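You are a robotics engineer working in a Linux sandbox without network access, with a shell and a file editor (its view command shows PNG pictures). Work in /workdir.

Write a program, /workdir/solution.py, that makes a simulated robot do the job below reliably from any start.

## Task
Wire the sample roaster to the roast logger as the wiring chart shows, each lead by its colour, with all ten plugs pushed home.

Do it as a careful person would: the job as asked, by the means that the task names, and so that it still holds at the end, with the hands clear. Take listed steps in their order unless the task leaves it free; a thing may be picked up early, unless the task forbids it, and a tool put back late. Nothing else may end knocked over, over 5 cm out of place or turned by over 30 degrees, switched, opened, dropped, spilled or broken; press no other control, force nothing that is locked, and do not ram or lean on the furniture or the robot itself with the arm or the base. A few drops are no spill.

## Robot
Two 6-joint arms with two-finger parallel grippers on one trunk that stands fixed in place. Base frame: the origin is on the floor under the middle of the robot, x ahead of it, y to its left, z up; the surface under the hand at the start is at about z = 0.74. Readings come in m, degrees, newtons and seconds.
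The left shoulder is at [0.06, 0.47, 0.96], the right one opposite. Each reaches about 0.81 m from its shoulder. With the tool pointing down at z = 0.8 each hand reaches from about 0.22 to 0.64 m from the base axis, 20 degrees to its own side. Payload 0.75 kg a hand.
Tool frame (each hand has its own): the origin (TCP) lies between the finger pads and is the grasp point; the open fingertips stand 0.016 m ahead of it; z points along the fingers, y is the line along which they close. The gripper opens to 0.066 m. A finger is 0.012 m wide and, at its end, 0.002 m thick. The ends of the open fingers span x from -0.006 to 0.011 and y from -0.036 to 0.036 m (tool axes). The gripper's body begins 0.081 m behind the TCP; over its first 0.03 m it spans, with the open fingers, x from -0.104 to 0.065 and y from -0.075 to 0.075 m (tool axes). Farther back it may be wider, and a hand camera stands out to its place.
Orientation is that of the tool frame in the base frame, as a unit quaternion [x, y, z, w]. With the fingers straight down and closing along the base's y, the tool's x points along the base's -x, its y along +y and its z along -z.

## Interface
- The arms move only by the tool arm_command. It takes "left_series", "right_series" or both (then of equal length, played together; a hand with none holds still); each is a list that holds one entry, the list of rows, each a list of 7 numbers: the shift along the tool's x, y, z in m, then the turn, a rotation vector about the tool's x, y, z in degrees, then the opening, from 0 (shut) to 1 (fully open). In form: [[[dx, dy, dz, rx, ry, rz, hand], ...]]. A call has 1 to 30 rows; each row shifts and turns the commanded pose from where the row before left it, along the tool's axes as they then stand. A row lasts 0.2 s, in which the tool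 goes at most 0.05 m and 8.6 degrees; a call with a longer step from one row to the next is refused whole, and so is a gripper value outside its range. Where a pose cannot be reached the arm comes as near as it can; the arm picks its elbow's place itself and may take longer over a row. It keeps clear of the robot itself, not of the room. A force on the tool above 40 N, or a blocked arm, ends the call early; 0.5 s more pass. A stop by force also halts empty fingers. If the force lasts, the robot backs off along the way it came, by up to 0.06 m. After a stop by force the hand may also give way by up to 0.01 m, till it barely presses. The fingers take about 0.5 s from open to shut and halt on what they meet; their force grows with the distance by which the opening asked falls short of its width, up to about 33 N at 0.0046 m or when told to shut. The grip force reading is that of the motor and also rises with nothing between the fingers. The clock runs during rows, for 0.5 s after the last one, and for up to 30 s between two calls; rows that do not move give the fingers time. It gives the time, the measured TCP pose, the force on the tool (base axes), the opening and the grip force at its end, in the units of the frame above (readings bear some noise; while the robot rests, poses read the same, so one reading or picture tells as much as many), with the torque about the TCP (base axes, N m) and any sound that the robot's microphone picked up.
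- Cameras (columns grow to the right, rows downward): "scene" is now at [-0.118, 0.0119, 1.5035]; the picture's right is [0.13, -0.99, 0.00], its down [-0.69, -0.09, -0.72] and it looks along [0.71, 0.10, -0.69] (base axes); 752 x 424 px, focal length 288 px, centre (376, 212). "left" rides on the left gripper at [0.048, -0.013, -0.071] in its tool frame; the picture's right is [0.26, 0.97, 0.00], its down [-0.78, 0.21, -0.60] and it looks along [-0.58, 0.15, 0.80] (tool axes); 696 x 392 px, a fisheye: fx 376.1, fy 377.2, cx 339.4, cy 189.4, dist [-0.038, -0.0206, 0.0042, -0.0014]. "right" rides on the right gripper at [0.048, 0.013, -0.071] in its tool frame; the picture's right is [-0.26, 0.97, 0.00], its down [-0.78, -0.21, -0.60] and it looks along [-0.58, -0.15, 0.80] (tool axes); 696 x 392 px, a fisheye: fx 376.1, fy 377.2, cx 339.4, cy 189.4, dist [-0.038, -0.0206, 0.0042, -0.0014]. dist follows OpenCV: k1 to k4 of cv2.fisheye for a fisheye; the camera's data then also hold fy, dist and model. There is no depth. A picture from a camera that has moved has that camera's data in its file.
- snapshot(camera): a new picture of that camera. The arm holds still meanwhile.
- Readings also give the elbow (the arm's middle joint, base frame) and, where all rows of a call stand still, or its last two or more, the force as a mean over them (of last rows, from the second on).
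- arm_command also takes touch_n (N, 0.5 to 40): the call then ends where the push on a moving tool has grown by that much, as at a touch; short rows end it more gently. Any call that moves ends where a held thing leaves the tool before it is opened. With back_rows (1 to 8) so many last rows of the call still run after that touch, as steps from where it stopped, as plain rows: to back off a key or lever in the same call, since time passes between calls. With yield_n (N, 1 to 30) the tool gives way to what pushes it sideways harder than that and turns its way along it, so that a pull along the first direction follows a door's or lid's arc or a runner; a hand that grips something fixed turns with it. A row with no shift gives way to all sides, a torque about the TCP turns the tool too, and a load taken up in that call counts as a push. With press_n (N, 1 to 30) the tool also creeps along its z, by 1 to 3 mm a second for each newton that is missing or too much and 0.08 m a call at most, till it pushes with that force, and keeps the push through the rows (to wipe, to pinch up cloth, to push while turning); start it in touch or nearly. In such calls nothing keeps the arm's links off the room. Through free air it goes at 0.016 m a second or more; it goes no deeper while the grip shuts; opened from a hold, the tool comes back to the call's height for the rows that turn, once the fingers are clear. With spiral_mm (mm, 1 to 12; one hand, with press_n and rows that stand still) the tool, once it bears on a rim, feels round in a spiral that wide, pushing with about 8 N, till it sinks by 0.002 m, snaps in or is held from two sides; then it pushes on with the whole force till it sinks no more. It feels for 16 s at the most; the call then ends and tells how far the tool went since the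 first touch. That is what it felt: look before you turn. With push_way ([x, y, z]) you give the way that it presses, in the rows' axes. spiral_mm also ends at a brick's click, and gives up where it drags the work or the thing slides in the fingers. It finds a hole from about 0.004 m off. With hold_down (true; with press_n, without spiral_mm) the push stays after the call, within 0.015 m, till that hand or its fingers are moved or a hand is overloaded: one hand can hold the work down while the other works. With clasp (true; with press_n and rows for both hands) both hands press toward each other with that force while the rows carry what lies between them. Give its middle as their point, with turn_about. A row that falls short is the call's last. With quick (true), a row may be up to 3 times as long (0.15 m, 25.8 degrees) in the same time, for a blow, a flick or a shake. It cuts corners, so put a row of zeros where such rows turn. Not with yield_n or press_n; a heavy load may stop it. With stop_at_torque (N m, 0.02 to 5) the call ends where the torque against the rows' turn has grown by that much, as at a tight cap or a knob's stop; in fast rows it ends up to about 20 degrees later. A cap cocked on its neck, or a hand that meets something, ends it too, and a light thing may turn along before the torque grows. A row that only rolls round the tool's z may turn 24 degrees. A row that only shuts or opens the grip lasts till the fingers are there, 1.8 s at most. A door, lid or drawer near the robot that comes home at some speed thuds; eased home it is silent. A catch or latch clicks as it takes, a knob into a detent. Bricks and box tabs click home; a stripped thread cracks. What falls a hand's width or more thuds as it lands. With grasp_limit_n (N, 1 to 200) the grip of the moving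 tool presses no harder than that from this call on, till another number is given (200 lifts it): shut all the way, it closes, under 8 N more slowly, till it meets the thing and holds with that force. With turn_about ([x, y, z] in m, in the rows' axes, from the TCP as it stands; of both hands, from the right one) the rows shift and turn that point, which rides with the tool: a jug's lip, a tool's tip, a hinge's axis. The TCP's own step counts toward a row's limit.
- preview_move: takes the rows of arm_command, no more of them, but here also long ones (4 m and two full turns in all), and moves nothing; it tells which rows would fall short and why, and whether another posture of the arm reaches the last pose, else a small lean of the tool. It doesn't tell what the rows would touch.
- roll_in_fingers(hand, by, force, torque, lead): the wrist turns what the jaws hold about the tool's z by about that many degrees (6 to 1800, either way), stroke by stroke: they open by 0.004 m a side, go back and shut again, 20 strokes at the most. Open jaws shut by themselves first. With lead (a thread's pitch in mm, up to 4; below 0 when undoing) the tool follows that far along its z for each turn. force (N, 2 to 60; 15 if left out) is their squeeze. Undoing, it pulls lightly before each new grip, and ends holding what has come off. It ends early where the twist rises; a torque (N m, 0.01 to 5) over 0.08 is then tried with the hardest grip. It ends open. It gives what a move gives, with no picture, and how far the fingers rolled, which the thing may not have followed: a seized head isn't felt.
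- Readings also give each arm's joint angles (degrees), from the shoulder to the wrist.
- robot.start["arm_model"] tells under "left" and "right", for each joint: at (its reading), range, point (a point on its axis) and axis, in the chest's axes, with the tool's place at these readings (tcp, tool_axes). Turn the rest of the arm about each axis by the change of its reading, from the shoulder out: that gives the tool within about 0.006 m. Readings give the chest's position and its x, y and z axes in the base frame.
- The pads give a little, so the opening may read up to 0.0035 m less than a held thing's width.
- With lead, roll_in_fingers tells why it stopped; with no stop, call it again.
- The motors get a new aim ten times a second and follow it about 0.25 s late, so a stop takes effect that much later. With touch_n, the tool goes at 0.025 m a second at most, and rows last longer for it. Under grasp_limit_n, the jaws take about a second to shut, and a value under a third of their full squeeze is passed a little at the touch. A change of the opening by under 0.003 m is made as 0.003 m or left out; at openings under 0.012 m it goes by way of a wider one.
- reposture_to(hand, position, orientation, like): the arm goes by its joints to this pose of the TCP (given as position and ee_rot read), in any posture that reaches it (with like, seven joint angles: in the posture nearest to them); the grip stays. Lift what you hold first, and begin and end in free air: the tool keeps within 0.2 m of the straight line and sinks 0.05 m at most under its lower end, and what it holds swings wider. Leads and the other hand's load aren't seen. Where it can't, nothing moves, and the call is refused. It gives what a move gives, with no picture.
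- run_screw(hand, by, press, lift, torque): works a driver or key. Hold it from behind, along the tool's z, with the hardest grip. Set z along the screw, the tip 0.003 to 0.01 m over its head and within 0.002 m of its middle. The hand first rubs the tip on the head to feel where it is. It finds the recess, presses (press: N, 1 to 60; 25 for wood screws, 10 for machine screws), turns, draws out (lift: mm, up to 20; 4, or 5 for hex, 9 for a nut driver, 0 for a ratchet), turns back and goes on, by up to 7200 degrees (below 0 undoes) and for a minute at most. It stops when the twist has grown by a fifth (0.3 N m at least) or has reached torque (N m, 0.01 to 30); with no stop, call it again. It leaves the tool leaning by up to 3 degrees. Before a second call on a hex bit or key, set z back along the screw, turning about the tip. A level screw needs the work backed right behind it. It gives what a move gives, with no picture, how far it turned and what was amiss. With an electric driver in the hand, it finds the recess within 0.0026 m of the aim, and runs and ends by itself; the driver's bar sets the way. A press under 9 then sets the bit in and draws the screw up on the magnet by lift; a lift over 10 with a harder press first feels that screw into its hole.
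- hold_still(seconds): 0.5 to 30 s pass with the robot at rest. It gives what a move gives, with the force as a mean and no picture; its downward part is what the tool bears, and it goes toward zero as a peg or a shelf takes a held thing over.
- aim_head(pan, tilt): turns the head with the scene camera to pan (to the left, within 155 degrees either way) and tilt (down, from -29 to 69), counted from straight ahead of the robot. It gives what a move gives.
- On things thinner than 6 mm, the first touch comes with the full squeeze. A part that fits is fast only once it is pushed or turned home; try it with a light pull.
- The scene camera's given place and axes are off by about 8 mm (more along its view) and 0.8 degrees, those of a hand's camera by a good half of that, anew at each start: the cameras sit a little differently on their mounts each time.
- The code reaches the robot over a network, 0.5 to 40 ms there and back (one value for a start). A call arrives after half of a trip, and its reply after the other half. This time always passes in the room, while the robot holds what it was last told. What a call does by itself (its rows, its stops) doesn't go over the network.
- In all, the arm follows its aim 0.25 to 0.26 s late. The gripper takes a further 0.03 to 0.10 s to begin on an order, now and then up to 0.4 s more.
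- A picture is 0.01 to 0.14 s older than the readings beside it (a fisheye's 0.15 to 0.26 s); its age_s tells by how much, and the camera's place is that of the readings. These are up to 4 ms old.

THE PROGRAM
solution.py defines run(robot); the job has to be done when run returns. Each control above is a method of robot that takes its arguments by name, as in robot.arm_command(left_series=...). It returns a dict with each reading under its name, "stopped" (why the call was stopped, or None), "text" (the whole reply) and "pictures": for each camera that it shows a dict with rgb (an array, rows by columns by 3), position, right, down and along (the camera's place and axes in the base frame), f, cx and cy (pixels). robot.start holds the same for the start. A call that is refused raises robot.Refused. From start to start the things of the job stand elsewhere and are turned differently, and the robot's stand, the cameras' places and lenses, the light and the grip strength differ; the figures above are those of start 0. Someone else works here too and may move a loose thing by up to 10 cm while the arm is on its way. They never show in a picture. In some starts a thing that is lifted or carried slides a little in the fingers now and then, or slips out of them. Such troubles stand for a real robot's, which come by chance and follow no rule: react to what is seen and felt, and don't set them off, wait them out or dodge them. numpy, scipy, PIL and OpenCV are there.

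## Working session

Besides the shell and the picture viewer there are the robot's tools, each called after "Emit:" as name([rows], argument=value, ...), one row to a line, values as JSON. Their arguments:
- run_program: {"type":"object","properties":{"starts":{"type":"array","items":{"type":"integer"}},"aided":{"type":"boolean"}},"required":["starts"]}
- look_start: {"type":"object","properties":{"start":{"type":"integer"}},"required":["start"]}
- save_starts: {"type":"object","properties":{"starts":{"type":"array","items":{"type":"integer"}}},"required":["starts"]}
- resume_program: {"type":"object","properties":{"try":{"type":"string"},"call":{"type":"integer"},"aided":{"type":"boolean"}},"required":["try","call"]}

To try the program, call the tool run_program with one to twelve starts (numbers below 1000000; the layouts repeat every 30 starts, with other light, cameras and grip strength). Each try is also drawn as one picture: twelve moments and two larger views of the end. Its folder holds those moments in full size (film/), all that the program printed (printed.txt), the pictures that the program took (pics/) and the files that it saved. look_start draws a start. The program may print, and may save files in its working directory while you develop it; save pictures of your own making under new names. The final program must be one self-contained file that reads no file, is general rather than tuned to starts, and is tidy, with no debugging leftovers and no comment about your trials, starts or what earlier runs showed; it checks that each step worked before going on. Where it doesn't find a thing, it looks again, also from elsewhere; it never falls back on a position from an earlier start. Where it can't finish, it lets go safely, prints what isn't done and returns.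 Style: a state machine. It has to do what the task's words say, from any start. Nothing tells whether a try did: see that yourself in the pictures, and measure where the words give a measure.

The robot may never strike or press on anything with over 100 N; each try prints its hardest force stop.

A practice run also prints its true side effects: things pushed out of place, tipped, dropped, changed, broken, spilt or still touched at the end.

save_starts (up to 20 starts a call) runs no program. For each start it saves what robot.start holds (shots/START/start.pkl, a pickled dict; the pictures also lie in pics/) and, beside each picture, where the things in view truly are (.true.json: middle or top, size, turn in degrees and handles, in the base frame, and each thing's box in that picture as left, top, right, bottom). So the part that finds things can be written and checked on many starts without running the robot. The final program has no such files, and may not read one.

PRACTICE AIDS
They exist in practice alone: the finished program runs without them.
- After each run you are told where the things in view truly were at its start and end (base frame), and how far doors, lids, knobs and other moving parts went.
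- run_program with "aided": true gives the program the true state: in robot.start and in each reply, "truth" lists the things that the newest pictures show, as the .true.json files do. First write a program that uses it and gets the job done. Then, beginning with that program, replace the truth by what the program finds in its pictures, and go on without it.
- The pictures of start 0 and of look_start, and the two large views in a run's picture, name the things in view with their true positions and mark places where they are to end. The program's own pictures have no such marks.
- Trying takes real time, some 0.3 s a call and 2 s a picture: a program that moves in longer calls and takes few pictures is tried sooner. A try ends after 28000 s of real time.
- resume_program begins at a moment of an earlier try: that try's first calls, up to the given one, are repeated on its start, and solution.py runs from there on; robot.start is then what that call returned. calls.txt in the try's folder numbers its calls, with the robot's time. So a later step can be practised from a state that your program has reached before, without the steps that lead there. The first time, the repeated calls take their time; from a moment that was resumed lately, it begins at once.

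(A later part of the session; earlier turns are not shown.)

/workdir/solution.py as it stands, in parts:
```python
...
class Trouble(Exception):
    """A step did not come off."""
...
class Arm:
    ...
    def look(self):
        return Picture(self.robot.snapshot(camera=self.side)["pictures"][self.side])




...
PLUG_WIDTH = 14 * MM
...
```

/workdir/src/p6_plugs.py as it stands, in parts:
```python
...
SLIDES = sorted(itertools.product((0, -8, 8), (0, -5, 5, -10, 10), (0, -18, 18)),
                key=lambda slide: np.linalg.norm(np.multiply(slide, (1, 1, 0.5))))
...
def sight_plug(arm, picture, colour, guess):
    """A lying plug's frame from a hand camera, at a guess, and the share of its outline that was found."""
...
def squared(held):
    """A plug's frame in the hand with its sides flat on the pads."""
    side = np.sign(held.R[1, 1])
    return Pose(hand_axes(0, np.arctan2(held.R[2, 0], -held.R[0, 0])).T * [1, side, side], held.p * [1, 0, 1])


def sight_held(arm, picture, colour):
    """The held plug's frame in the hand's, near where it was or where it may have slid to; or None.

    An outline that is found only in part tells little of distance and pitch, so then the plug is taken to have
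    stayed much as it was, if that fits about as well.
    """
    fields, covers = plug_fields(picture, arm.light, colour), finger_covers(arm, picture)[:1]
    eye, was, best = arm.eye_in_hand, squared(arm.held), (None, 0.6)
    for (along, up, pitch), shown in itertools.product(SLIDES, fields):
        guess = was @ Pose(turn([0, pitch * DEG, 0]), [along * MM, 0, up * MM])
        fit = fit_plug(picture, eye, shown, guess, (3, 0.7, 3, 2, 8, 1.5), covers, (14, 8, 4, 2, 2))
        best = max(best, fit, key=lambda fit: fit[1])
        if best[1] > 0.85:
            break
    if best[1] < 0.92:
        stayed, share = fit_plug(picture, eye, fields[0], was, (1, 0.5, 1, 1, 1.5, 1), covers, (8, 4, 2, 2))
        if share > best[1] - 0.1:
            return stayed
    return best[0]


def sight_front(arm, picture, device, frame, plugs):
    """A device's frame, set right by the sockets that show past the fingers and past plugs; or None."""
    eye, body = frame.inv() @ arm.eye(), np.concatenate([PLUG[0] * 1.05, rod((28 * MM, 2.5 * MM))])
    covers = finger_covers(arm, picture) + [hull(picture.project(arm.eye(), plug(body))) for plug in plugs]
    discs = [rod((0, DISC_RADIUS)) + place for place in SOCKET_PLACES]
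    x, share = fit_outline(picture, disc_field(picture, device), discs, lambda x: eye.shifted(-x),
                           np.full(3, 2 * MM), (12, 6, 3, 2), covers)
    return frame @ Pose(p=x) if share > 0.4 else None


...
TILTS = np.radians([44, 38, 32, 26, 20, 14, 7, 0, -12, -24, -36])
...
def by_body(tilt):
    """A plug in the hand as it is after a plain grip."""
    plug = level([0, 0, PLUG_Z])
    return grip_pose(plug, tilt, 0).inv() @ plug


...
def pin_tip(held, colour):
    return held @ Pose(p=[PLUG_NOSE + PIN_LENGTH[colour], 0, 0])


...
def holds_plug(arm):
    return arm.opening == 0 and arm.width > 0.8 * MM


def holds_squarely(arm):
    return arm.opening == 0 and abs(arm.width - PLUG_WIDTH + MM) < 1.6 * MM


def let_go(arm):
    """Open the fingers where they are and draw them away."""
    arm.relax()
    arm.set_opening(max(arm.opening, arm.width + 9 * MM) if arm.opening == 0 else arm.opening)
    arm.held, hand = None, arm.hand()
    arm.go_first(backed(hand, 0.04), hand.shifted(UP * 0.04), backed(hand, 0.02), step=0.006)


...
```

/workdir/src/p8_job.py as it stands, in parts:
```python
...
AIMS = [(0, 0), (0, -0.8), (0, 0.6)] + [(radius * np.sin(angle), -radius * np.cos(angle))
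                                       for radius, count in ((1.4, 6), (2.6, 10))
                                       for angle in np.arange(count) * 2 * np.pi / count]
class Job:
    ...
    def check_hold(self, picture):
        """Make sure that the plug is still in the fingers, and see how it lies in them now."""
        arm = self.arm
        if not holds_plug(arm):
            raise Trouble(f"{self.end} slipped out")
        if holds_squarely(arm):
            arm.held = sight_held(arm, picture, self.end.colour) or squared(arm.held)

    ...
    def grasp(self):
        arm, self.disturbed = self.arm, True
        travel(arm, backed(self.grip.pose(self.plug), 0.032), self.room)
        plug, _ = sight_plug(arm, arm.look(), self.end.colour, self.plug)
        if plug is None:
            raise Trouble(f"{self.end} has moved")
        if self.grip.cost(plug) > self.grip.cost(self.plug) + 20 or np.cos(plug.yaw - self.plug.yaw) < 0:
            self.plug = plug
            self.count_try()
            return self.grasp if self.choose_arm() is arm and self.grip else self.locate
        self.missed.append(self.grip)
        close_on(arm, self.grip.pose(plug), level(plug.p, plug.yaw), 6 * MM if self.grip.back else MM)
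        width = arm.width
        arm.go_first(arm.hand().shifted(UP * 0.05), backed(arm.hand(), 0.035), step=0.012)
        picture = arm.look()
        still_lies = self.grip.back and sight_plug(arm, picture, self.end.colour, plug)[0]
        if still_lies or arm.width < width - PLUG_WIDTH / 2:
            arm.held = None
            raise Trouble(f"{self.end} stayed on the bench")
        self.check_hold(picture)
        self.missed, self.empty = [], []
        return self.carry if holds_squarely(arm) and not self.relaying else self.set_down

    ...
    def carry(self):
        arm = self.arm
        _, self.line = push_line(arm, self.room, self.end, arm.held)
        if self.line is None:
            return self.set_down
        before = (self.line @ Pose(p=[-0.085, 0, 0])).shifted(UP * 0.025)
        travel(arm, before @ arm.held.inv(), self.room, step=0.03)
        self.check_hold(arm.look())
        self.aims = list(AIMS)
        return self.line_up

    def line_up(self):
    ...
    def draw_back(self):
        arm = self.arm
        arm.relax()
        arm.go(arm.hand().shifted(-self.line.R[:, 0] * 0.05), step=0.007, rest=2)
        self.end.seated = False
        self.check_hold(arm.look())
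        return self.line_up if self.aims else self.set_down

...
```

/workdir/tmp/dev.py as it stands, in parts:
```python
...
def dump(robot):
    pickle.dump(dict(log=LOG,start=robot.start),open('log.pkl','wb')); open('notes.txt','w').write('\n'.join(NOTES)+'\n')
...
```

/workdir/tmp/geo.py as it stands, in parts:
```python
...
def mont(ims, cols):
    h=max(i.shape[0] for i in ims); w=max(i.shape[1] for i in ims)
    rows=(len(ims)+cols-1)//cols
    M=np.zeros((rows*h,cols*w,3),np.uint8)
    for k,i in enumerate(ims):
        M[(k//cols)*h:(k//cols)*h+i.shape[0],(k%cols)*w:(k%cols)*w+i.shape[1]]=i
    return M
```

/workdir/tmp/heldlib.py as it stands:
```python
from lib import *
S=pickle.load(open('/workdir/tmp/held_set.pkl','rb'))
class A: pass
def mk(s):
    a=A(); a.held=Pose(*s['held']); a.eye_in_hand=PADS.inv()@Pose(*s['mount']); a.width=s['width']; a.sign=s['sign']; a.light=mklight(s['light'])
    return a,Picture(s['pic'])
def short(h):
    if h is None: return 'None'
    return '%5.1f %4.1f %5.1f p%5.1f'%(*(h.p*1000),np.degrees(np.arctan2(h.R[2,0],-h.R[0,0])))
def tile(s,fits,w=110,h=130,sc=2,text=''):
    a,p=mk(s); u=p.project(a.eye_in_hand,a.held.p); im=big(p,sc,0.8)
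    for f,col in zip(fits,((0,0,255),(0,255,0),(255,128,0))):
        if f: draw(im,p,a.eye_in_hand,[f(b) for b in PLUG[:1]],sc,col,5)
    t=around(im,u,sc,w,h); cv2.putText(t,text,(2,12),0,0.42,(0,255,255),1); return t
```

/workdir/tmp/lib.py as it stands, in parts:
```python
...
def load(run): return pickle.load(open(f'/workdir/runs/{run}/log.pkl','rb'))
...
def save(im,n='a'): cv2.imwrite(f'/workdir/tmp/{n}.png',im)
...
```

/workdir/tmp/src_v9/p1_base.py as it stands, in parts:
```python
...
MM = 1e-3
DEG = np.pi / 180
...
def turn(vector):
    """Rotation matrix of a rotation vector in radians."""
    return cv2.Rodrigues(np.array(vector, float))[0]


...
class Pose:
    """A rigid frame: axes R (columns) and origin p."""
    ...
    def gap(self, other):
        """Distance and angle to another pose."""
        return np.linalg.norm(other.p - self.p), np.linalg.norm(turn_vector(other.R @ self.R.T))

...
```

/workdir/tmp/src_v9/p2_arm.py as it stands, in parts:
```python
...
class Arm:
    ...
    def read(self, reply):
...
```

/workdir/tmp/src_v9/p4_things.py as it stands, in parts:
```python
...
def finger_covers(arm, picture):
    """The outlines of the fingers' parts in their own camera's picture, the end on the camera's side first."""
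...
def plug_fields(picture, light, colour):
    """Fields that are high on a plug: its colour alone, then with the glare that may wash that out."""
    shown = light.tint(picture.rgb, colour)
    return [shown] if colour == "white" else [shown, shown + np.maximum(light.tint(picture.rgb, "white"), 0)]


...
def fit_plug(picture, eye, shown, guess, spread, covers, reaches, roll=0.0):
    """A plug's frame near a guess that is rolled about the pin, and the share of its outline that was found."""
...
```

View /workdir/tmp/a.png

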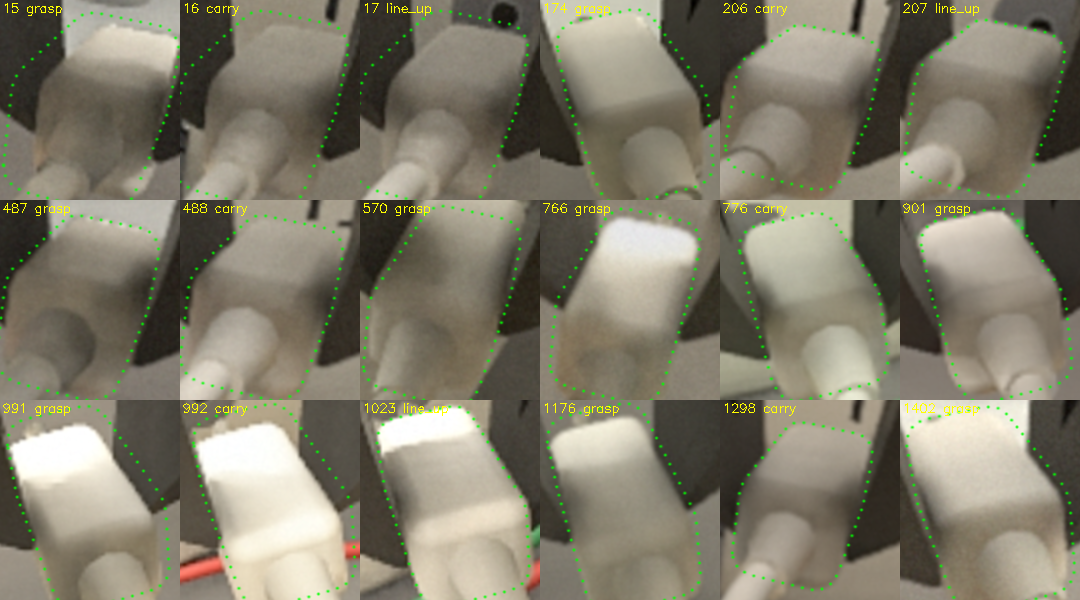

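```bash
cd /workdir && python3 - <<'E'
import re
s=open('src/p6_plugs.py').read()
a=s.index('def sight_held'); b=s.index('def sight_front')
new='''def sight_held(arm, picture, colour):
    """The held plug's frame in the hand's, near where it was or where it may have slid to; or None.

    An outline that is found only in part tells little of distance and pitch, so then the plug is taken to have
    stayed much as it was, unless another fit is better by more the farther off it lies.
    """
    def worth(fit):
        distance, angle = was.gap(fit[0])
        return fit[1] - min(0.02 * distance / MM + 0.008 * angle / DEG, 0.3)

    fields, covers = plug_fields(picture, arm.light, colour), finger_covers(arm, picture)[:1]
    eye, was, fits = arm.eye_in_hand, squared(arm.held), []
    for (along, up, pitch), shown in itertools.product(SLIDES, fields):
        guess = was @ Pose(turn([0, pitch * DEG, 0]), [along * MM, 0, up * MM])
        fits.append(fit_plug(picture, eye, shown, guess, (3, 0.7, 3, 2, 8, 1.5), covers, (14, 8, 4, 2, 2)))
        if fits[-1][1] > 0.92:
            return fits[-1][0]
    for shown in fields:
        stayed, share = fit_plug(picture, eye, shown, was, (1, 0.5, 1, 1, 1.5, 1), covers, (8, 4, 2, 2))
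        fits.append((stayed, share + 0.1))
    return max((fit for fit in fits if fit[1] > 0.6), key=worth, default=[None])[0]


'''
open('src/p6_plugs.py','w').write(s[:a]+new+s[b:])
E
cat build.sh; head -30 tmp/lib.py
cat > tmp/an80.py <<'E'
from heldlib import *
from multiprocessing import Pool
import time
cv2.setNumThreads(1)
seqs=[]
for k,s in enumerate(S):
    new=s['state']=='grasp' or (s['state']=='draw_back' and S[k-1]['state']=='line_up' and s['i']-S[k-1]['i']>1) or k==0 or S[k-1]['run']!=s['run'] or S[k-1]['colour']!=s['colour']
    if new: seqs.append([])
    seqs[-1].append(k)
def job(seq):
    out={}
    for skip in (0,1):
        held=Pose(*S[seq[0]]['held'])
        for k in seq[:5]:
            a,p=mk(S[k]); a.held=held
            if not (skip and S[k]['state']=='grasp'):
                t=time.time(); h=sight_held(a,p,S[k]['colour']); held=h or squared(held)
                out[k,skip]=(held.R,held.p,h is None,time.time()-t)
        if S[seq[0]]['colour']!='white' and S[seq[0]]['run']!='051_start1006': break
    return out
if __name__=='__main__':
    R={}
    with Pool() as P:
        for o in P.imap_unordered(job,seqs): R.update(o)
    pickle.dump((seqs,R),open('seq.pkl','wb')); print(len(seqs),np.percentile([r[3] for r in R.values()],[50,90,99]))
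E
cd tmp && python3 -c "
import pickle;S=pickle.load(open('held_set.pkl','rb'));print(len(S),S[0].keys())" && time timeout 560 python3 an80.py
```

```text
#!/bin/bash
cd /workdir; for f in src/p*.py; do cat $f; echo; echo; done > solution.py
if [ -n "$1" ]; then cat tmp/dev.py tmp/$1.py >> solution.py; fi
import sys,pickle,glob,os
sys.path.insert(0,'/workdir/tmp')
for _f in sorted(glob.glob('/workdir/src/p*.py')): exec(open(_f).read())
from mont import mont
from plot import plot
np.set_printoptions(suppress=True, linewidth=170, precision=2)
def load(run): return pickle.load(open(f'/workdir/runs/{run}/log.pkl','rb'))
def bgr(x): return np.ascontiguousarray(np.clip(x,0,255).astype(np.uint8)[...,::-1]) if x.ndim==3 else cv2.cvtColor(np.clip(x,0,255).astype(np.uint8),cv2.COLOR_GRAY2BGR)
def save(im,n='a'): cv2.imwrite(f'/workdir/tmp/{n}.png',im)
S14=[1,3,5,8,10,13,16,19,22,24,27,29]
CALS={}; exec(open('/workdir/tmp/dev.py').read())
class Fake:
    def __init__(s,D): s.start=D['start']
def draw(im,p,eye,bodies,sc,col=(0,0,255),sp=4):
    for b in bodies:
        P,N=outline(p,eye,b,sp)
        for u in p.project(eye,P):
            cv2.circle(im,tuple(np.round(((u+.5)*sc-.5)*16).astype(int).tolist()),12,col,-1,cv2.LINE_AA,4)
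def big(p,sc,gamma=1): return cv2.resize(bgr(255*(p.rgb/255)**gamma),None,fx=sc,fy=sc,interpolation=cv2.INTER_CUBIC)
def around(im,u,sc,w,h,flip=True):
    c=cv2.getRectSubPix(im,(int(w*sc),int(h*sc)),(float(int(u[0]*sc)),float(int(u[1]*sc))))
    return np.ascontiguousarray(c[::-1,::-1]) if flip else c
import json
def pic(path):
    d=json.load(open(path.replace('.png','.json'))); d['rgb']=cv2.imread(path)[...,::-1]; return Picture(d)
def arms(run):
    D=load(run); A,F,E=pickle.load(open(f'/workdir/runs/{run}/cal.pkl','rb')); out={}
    for name,side in (('roaster','left'),('logger','right')):
        a=Arm(Fake(D),side); a.zero=A[name][0]; a.mount=Pose(*A[name][1:]); out[side]=a
    def at(i):
1490 dict_keys(['run', 'i', 'state', 'colour', 'dev', 'pic', 'held', 'mount', 'width', 'sign', 'light'])
491 [0.1 1.1 2.7]
real	4m26.766s
user	8m35.485s
sys	0m9.299s
```

```bash
cd /workdir/tmp && cat > an81.py <<'E'
from heldlib import *
seqs,R=pickle.load(open('seq.pkl','rb'))
ims=[];D={}
for seq in seqs:
    for n,k in enumerate(seq[:5]):
        s=S[k]
        if s['state']!='line_up' or (k,0) not in R: continue
        h0=Pose(*R[k,0][:2]); h1=Pose(*R[k,1][:2]) if (k,1) in R else h0
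        first=squared(Pose(*S[seq[0]]['held']))
        tip=lambda h:pin_tip(h,s['colour']).p*1000
        d01=np.linalg.norm(tip(h0)-tip(h1)); d=np.linalg.norm(tip(h0)-tip(first))
        D.setdefault(s['colour'],[]).append((d01,d,R[k,0][2]))
        if d01>1.5 or d>6.5 or R[k,0][2]:
            if not any(kk in seq and kk<k for kk,_ in ims) :
                print(k,s['run'],s['colour'],'%.1f %.1f'%(d01,d),short(first),'|',short(h0),'|',short(h1),R[k,0][2])
                ims.append((k,tile(s,[h0,h1],w=90,h=100,text='%d %.1f %.1f'%(k,d01,d))))
for c,v in D.items(): v=np.array(v,float); print(c,len(v),np.percentile(v[:,:2],[50,90,99],axis=0).T.ravel(),v[:,2].sum())
save(mont([i for _,i in ims[:36]],6))
E
python3 an81.py
```

```text
17 033_start60 white 22.9 21.7   1.1  0.0  10.2 p 37.8 | -19.1  0.0   2.8 p 37.5 |  -3.9 -0.4  19.0 p 38.9 True
204 035_start71 yellow 0.0 10.4   0.6  0.0  12.7 p 32.0 |  -5.5  0.3  13.4 p 18.4 |  -5.5  0.3  13.4 p 18.4 False
813 040_start106 white 1.6 2.9   2.1  0.0  16.4 p 31.6 |  -0.2 -0.1  17.7 p 34.2 |  -1.0 -0.4  19.4 p 31.9 False
1299 046_start120 white 0.5 7.4   0.2 -0.0  10.1 p 37.6 |  -3.9  0.1  16.5 p 36.4 |  -3.6  0.1  16.1 p 36.3 False
1420 051_start1006 red 0.9 10.9  -0.4  0.0  10.1 p 31.9 | -12.0 -0.1  10.6 p 35.8 | -11.5 -0.3   9.9 p 36.4 False
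red 94 [ 0.   0.   0.3  1.8  2.7 10.5] 0.0
blue 92 [0.  0.  0.  1.7 3.1 4.2] 0.0
white 107 [0.  0.3 1.6 1.8 3.  7.3] 1.0
green 97 [0.  0.  0.  2.  3.8 4.6] 0.0
yellow 96 [0.  0.  0.  1.9 3.7 5.1] 0.0
```

View /workdir/tmp/a.png

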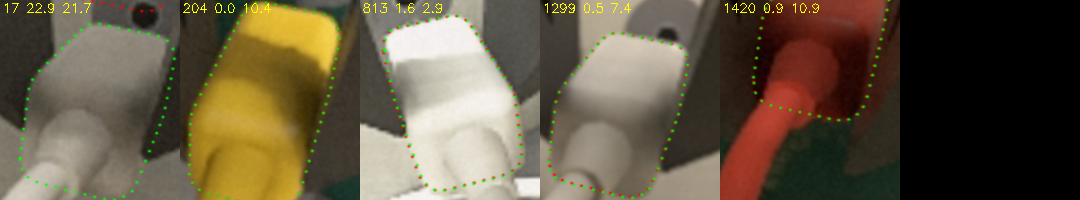

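```bash
cd /workdir/tmp && cat > an82.py <<'E'
from heldlib import *
seqs,R=pickle.load(open('seq.pkl','rb'))
for seq in seqs:
    if S[seq[0]]['run']=='051_start1000' and S[seq[0]]['colour']=='white':
        print('first',short(squared(Pose(*S[seq[0]]['held']))))
        for k in seq[:5]:
            if (k,1) in R: print('   ',k,S[k]['state'],short(Pose(*R[k,1][:2])),R[k,1][2])
E
python3 an82.py; grep -n "white" /workdir/runs/051_start1000/notes.txt | head -70 | cut -c1-200
```

```text
first   2.1  0.0  12.2 p 26.4
    1380 carry   1.1 -0.2  11.6 p 25.8 False
    1381 line_up  -1.3  0.7  16.1 p 22.1 False
first   2.4 -0.0  10.3 p 26.0
    1382 draw_back   1.9 -0.3  10.8 p 26.2 False
    1383 line_up   1.8 -0.3  11.0 p 26.1 False
first  -0.1 -0.0  10.6 p 25.9
    1384 draw_back  -0.5 -0.2  10.8 p 26.0 False
    1385 line_up  -0.5 -0.2  10.8 p 26.0 False
first   1.6 -0.0   9.6 p 25.7
    1386 draw_back   1.3 -0.2   9.8 p 25.7 False
    1387 line_up   1.3 -0.2   9.9 p 25.5 False
first   1.5  0.0  10.0 p 25.9
    1388 draw_back   0.8 -0.2  10.1 p 25.9 False
    1389 line_up   0.7 -0.2  10.3 p 25.7 False
first   1.0  0.0  10.4 p 25.5
    1390 draw_back   1.5 -0.2  10.9 p 25.5 False
    1391 line_up   1.5 -0.2  11.0 p 25.3 False
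first   1.7 -0.0   9.8 p 25.7
    1392 draw_back   1.1 -0.3  10.0 p 25.7 False
    1393 line_up   1.0 -0.2  10.2 p 25.7 False
first   2.7  0.0   9.7 p 26.3
    1394 draw_back   2.5 -0.5  10.2 p 26.0 False
    1395 line_up   2.4 -0.4  10.5 p 25.6 False
first  -0.8 -0.0  13.7 p 32.3
first   0.7 -0.0  10.6 p 31.8
    1404 carry   0.8 -0.5  10.7 p 31.5 False
    1405 line_up  -0.7 -0.4  12.3 p 33.7 False
74:    -> the white plug for socket 3 of the roaster [506.  303.4 747. ] [ 0.  0. 80.]
75:205 locate the white plug for socket 3 of the roaster
78:207 grasp the white plug for socket 3 of the roaster
83:222 carry the white plug for socket 3 of the roaster
85:224 line_up the white plug for socket 3 of the roaster
89:239 insert the white plug for socket 3 of the roaster
93:258 release the white plug for socket 3 of the roaster
94:261 check the white plug for socket 3 of the roaster
97:263 push_again the white plug for socket 3 of the roaster
100:274 draw_back the white plug for socket 3 of the roaster
102:277 line_up the white plug for socket 3 of the roaster
106:292 insert the white plug for socket 3 of the roaster
110:311 release the white plug for socket 3 of the roaster
111:314 check the white plug for socket 3 of the roaster
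114:316 push_again the white plug for socket 3 of the roaster
117:328 draw_back the white plug for socket 3 of the roaster
119:331 line_up the white plug for socket 3 of the roaster
123:347 insert the white plug for socket 3 of the roaster
127:366 release the white plug for socket 3 of the roaster
128:369 check the white plug for socket 3 of the roaster
131:371 push_again the white plug for socket 3 of the roaster
134:382 draw_back the white plug for socket 3 of the roaster
136:385 line_up the white plug for socket 3 of the roaster
140:400 insert the white plug for socket 3 of the roaster
144:419 release the white plug for socket 3 of the roaster
145:422 check the white plug for socket 3 of the roaster
148:424 push_again the white plug for socket 3 of the roaster
151:435 draw_back the white plug for socket 3 of the roaster
153:438 line_up the white plug for socket 3 of the roaster
157:453 insert the white plug for socket 3 of the roaster
161:471 release the white plug for socket 3 of the roaster
162:474 check the white plug for socket 3 of the roaster
165:476 push_again the white plug for socket 3 of the roaster
168:486 draw_back the white plug for socket 3 of the roaster
170:489 line_up the white plug for socket 3 of the roaster
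174:504 insert the white plug for socket 3 of the roaster
178:525 release the white plug for socket 3 of the roaster
179:528 check the white plug for socket 3 of the roaster
182:530 push_again the white plug for socket 3 of the roaster
185:541 draw_back the white plug for socket 3 of the roaster
187:544 line_up the white plug for socket 3 of the roaster
191:559 insert the white plug for socket 3 of the roaster
195:577 release the white plug for socket 3 of the roaster
196:580 check the white plug for socket 3 of the roaster
199:582 push_again the white plug for socket 3 of the roaster
202:594 draw_back the white plug for socket 3 of the roaster
204:597 line_up the white plug for socket 3 of the roaster
208:612 insert the white plug for socket 3 of the roaster
213:637 release the white plug for socket 3 of the roaster
214:640 check the white plug for socket 3 of the roaster
217:642 survey the white plug for socket 3 of the roaster
266:    -> the white plug for socket 1 of the logger [ 430.  -234.6  747. ] [  0.   0. -90.]
267:763 locate the white plug for socket 1 of the logger
270:765 grasp the white plug for socket 1 of the logger
275:777 set_down the white plug for socket 1 of the logger
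278:791 survey the white plug for socket 1 of the logger
279:    -> the white plug for socket 1 of the logger [ 290.  -152.4  747. ] [   0.    0. -110.]
280:793 locate the white plug for socket 1 of the logger
283:795 grasp the white plug for socket 1 of the logger
288:809 carry the white plug for socket 1 of the logger
290:811 line_up the white plug for socket 1 of the logger
294:825 insert the white plug for socket 1 of the logger
298:851 release the white plug for socket 1 of the logger
299:854 check the white plug for socket 1 of the logger
302:856 survey the white plug for socket 1 of the logger
417:1099 check the white plug for socket 1 of the logger
420:1101 survey the white plug for socket 1 of the logger
437:1110 check the white plug for socket 3 of the roaster
440:1113 push_again the white plug for socket 3 of the roaster
444:1128 release the white plug for socket 3 of the roaster
```

```bash
cd /workdir/tmp && cat > an83.py <<'E'
from heldlib import *
for t in TILTS[:8]: print(int(round(t/DEG)),short(by_body(t)))
seqs,R=pickle.load(open('seq.pkl','rb'))
P=[]
for seq in seqs:
    for k in seq[:5]:
        key=(k,1) if (k,1) in R else (k,0)
        if S[k]['state'] in('carry','draw_back') and key in R: P.append(np.r_[R[key][1]*1000,k,S[k]['width']*1000])
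P=np.array(P); print(len(P),np.percentile(P,[0,1,5,50,95,99,100],axis=0))
d=np.hypot(P[:,0],P[:,2]-11)
for r,dd in zip(P,d):
    if dd>5.5: print(r,'%.1f'%dd,S[int(r[3])]['run'],S[int(r[3])]['colour'],S[int(r[3])]['state'])
E
python3 an83.py
```

```text
44  -0.2  0.0  11.5 p 44.0
38   0.0  0.0  11.2 p 38.0
32   0.4  0.0  11.0 p 32.0
26   0.9  0.0  11.1 p 26.0
20   1.5  0.0  11.2 p 20.0
14   1.9  0.0  11.4 p 14.0
7   2.5  0.0  11.7 p  7.0
0   3.0  0.0  12.0 p  0.0
486 [[ -11.4   -1.3    5.     1.    12.6]
 [  -3.4   -1.     8.5   15.6   12.7]
 [  -1.6   -0.6    9.3   72.8   12.8]
 [  -0.3    0.1   11.3  733.5   12.9]
 [   1.5    0.5   16.2 1385.5   13.1]
 [   2.5    0.8   19.  1474.3   13.2]
 [   4.5    1.    21.2 1488.    13.3]]
[-3.7 -0.6 18.6 16.  13. ] 8.5 033_start60 white carry
[ 0.7  0.2 20.7 63.  12.6] 9.8 033_start70 blue carry
[ -0.4   0.   17.9 126.   12.9] 6.9 033_start74 blue carry
[ -0.9   0.4  17.6 179.   13. ] 6.7 033_start88 yellow carry
[  0.6  -0.   17.8 182.   13.1] 6.8 033_start88 green carry
[  1.    0.3  17.2 395.   12.9] 6.3 035_start82 white carry
[ -1.2  -1.1  19.2 433.   13.2] 8.3 035_start84 green carry
[  0.8   0.3  18.7 511.   12.9] 7.8 036_start85 white carry
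[ -0.5  -0.5  21.2 618.   12.9] 10.2 036_start89 green carry
[  2.   -0.2  18.8 690.   12.8] 8.1 036_start92 blue carry
[  0.8   0.2  16.5 812.   12.9] 5.6 040_start106 white carry
[  2.   -0.2  16.2 848.   12.9] 5.6 040_start107 green carry
[  0.5   0.1  18.8 878.   13. ] 7.8 040_start108 green carry
[  1.2   0.1  19.  968.   12.9] 8.1 040_start48 green carry
[  0.4   0.3  19.7 992.   12.8] 8.7 040_start86 white carry
[ -1.4   0.1  19.3 995.   13. ] 8.4 040_start86 yellow carry
[   1.1    0.6   17.6 1028.    13.2] 6.7 046_start111 green carry
[   0.    -0.5   16.9 1061.    13. ] 5.9 046_start112 green carry
[   3.6   -0.5   17.5 1123.    12.8] 7.4 046_start114 green carry
[   1.7   -0.    16.9 1177.    12.8] 6.1 046_start116 white carry
[  -1.     0.    16.6 1183.    12.8] 5.6 046_start116 green carry
[   1.3    0.5    5.  1192.    13. ] 6.1 046_start117 red carry
[  -3.7    0.    16.2 1298.    12.9] 6.4 046_start120 white carry
[  -1.8    0.    16.2 1410.    12.9] 5.5 051_start1000 green carry
[  -1.8    0.1   16.8 1413.    12.9] 6.1 051_start1000 red carry
[  -0.7    0.2   17.8 1416.    12.9] 6.8 051_start1000 blue carry
[ -11.3   -0.4    9.8 1419.    12.8] 11.4 051_start1006 red carry
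[ -11.4   -0.3   10.  1421.    12.8] 11.5 051_start1006 red draw_back
```

```bash
cd /workdir && python3 - <<'E'
def sub(path,a,b):
    s=open(path).read(); assert s.count(a)==1,(path,a,s.count(a)); open(path,'w').write(s.replace(a,b))
sub('src/p6_plugs.py','''def let_go(arm):''','''def holds_well(arm):
    """Whether the plug lies flat on the pads and has not slid out toward their edge, so that it can be pushed."""
    return holds_squarely(arm) and abs(arm.held.p[0]) < 8 * MM


def let_go(arm):''')
sub('src/p8_job.py','''        picture = arm.look()
        still_lies = self.grip.back and sight_plug(arm, picture, self.end.colour, plug)[0]
        if still_lies or arm.width < width - PLUG_WIDTH / 2:
            arm.held = None
            raise Trouble(f"{self.end} stayed on the bench")
        self.check_hold(picture)
''','''        still_lies = self.grip.back and sight_plug(arm, arm.look(), self.end.colour, plug)[0]
        if still_lies or not holds_plug(arm) or arm.width < width - PLUG_WIDTH / 2:
            arm.held = None
            raise Trouble(f"{self.end} stayed on the bench")
        if holds_squarely(arm):
            arm.held = squared(arm.held)
''')
sub('src/p8_job.py','''        self.aims = list(AIMS)
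        return self.line_up
''','''        self.aims = list(AIMS)
        return self.line_up if holds_well(arm) else self.set_down
''')
sub('src/p8_job.py','''return self.line_up if self.aims else self.set_down''','''return self.line_up if self.aims and holds_well(arm) else self.set_down''')
E
cat tmp/dev.py tmp/full.py tmp/sum.sh; ./build.sh full; python3 -c "import ast;ast.parse(open('solution.py').read())"
```

```text
import pickle,time
LOG=[]; TRACE=[]
np.set_printoptions(suppress=True, linewidth=170, precision=1)
def desc(p): return 'None' if p is None else '%s %s'%(p.p*1000,Rotation.from_matrix(p.R).as_euler('xyz',degrees=True))
class Spy:
    def __init__(s, robot):
        s.r=robot; s.start=robot.start; s.Refused=robot.Refused; s.last=robot.start; s.n=0; s.truth=robot.start.get('truth'); s.job=None
    def __getattr__(s, name):
        f=getattr(s.r,name)
        def g(**k):
            r=f(**k); s.n+=1
            if r.get('truth'): s.truth=r['truth']
            if 'time' in r: s.last=r
            if name=='arm_command':
                x=[l for l in r['text'].split('\n') if l.startswith(('heard','stopped')) or 'short by' in l]
                if x: say('      TEXT',s.n,[l[:110] for l in x])
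            if name=='snapshot':
                J=s.job; P=lambda p:None if p is None else (p.R,p.p)
                a={a.side:a for a in J.arms.values()}.get(k['camera']) if J else None
                LOG.append(dict(n=s.n,cam=k['camera'],pic=r['pictures'][k['camera']],truth=r.get('truth'),read={a:b for a,b in s.last.items() if a not in('pictures','truth')},
                    state=getattr(J,'state',''),end=J and J.end and (J.end.colour,J.end.device,J.end.socket),held=a and P(a.held),grey=a and a.light and (a.light.grey,a.light.ceiling),plug=J and P(J.plug),
                    frames=J and {k:P(v) for k,v in J.room.frames.items()},ends=J and [(e.colour,e.device,e.socket,e.seated,e.roll) for e in J.room.ends]))
            return r
        return g
NOTES=[]
def say(*a):
    NOTES.append(' '.join(map(str,a)))
def dump(robot):
    pickle.dump(dict(log=LOG,start=robot.start),open('log.pkl','wb')); open('notes.txt','w').write('\n'.join(NOTES)+'\n')
def cal_key(robot):
    j=robot.start['pictures']['scene']; return '%.3f %.3f %.3f'%tuple(j['position'])+' %.1f'%j['f']
def spy_on(name,show,owner=None,when=lambda:True):
    f=getattr(owner,name) if owner else globals()[name]
    def g(*a,**k):
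        n=len(SHARES); r=f(*a,**k); when() and say('    ',name,show(r,*a,**k),'#%d'%(len(LOG)-1),*['%.2f'%v for v in SHARES[n:n+6]]); return r
    setattr(owner,name,g) if owner else globals().__setitem__(name,g)
SHARES=[]; STATS=dict(pecks=0,snaps=0,relays=0,troubles=0,again=0)
def instrument(robot):
    global fit_outline
    fo=fit_outline
    def fit_outline(*a,**k):
        r=fo(*a,**k); SHARES.append(r[1]); return r
    nudge=Arm.nudge
    def nudge2(s,*a,**k):
        r=nudge(s,*a,**k); TRACE.append((s.hand(),s.force)); return r
    Arm.nudge=nudge2
    def tr(goal,tip,last=8,force=False):
        out=' '.join('(%.1f %.1f %.1f%s)'%(*((goal.inv()@h@tip).p*1000),' %.0fN'%np.linalg.norm(f) if force else '') for h,f in TRACE[-last:]); n=len(TRACE); TRACE.clear(); return '%d: %s'%(n,out)
    spy_on('creep',lambda r,s,goal,tip,end,*a,**k:tr(goal,tip,10 if end>0.004 else 3),Arm)
    spy_on('press',lambda r,a,line,tip,*b,**k:tr(line,tip,20,True)+' q %s'%(a.q/DEG).round())
    spy_on('seek_plug',lambda r,*a,**k:desc(r))
    spy_on('sight_plug',lambda r,*a,**k:desc(r[0]),when=lambda:robot.job.state=='grasp')
    spy_on('sight_held',lambda r,*a,**k:desc(r))
    spy_on('sight_front',lambda r,*a,**k:r and r.p*1000)
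    spy_on('sight_seated',lambda r,a,p,socket,end:r and desc(socket.inv()@r))
    spy_on('pair_off',lambda r,m,least:'%s %s %s'%(r,np.round(100*m[range(5),r]),np.round(100*(m[range(5),r]-np.where(np.eye(5)[r]>0,-1,m).max(1)))))
    spy_on('fit_disc',lambda r,*a,**k:'%.2f'%r[1],when=lambda:robot.job.state=='check')
    spy_on('choose_spot',lambda r,*a,**k:desc(r))
    spy_on('close_on',lambda r,a,*b:'%.4f %s'%(a.width,desc(a.held)))
    spy_on('measure',lambda r,C,name,*a:'%s %s %s rms %.2f %s %.1f %s'%(C.arm.side,name,[len(v[3]) for v in C.views],C._misses(C.x).std(),C.frames[name].p*1000,C.frames[name].yaw/DEG,C.arm.zero/DEG),Calibration)
    for name in [n for n in vars(Job) if n in STATES]:
        def wrap_state(f,name):
            def g(s):
                s.state=name; say(robot.n,name,s.end or '')
                try: r=f(s)
                except Trouble as t: say('  TROUBLE',t,'w%.4f'%s.arm.width,'#%d'%(len(LOG)-1)); STATS['troubles']+=1; raise
                if name=='survey' and r==s.locate: say('    ->',s.end,desc(s.plug))
                if name=='locate' and s.grip: say('    grip',s.arm.side,s.relaying,round(s.grip.tilt/DEG),round(s.grip.lean/DEG),s.grip.opening,s.grip.back,s.grip.aside,round(s.grip.swing))
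                if name=='share_out': say('    arms',*[e.arm.side[0] for e in s.room.ends])
                if name in('calibrate','share_out'): pickle.dump(({k:(a.zero,a.mount.R,a.mount.p) for k,a in s.arms.items()},{k:(v.R,v.p) for k,v in s.room.frames.items()},(s.scene_eye.R,s.scene_eye.p)),open('cal.pkl','wb'))
                for k,n in (('pecks','insert'),('relays','set_down'),('again','push_again')): STATS[k]+=name==n
                return r
            g.__name__=name; return g
        setattr(Job,name,wrap_state(getattr(Job,name),name))
STATES='find_devices calibrate read_chart share_out survey search locate grasp set_down carry line_up insert draw_back release check push_again inspect recover finish'.split()
USE_CACHE=True
def dev_run(robot,tweak=None):
    robot=Spy(robot); instrument(robot); J=Job(robot); robot.job=J
    if tweak: tweak(J)
    try: J.run()
    finally:
        dump(robot); STATS['snaps']=sum(e.home for e in J.room.ends); print(STATS)
def run(robot): dev_run(robot)
#!/bin/bash
# short account of runs
for r in "$@"; do f=/workdir/runs/$r/notes.txt; echo "== $r $(tail -1 /workdir/runs/$r/printed.txt)"
grep -n "TROUBLE\|grip.* True\|_held None\|front None\|seated None\|stopped\|short by\|push_again\|set_down\|search \|fit_disc" $f | cut -c1-${W:-130}
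echo "  seat: $(grep "sight_seated \[" $f | sed -E 's/.*sight_seated \[ *([-0-9.]+).*/\1/' | tr '\n' ' ')"
echo "  maxN: $(grep " press " $f | python3 -c "
import sys,re
print(*[max(map(int,re.findall(r'(\d+)N',l)),default=0) for l in sys.stdin])")"
[ -n "$C" ] && grep "pair_off\|rms" $f | cut -c1-130
done; true
```

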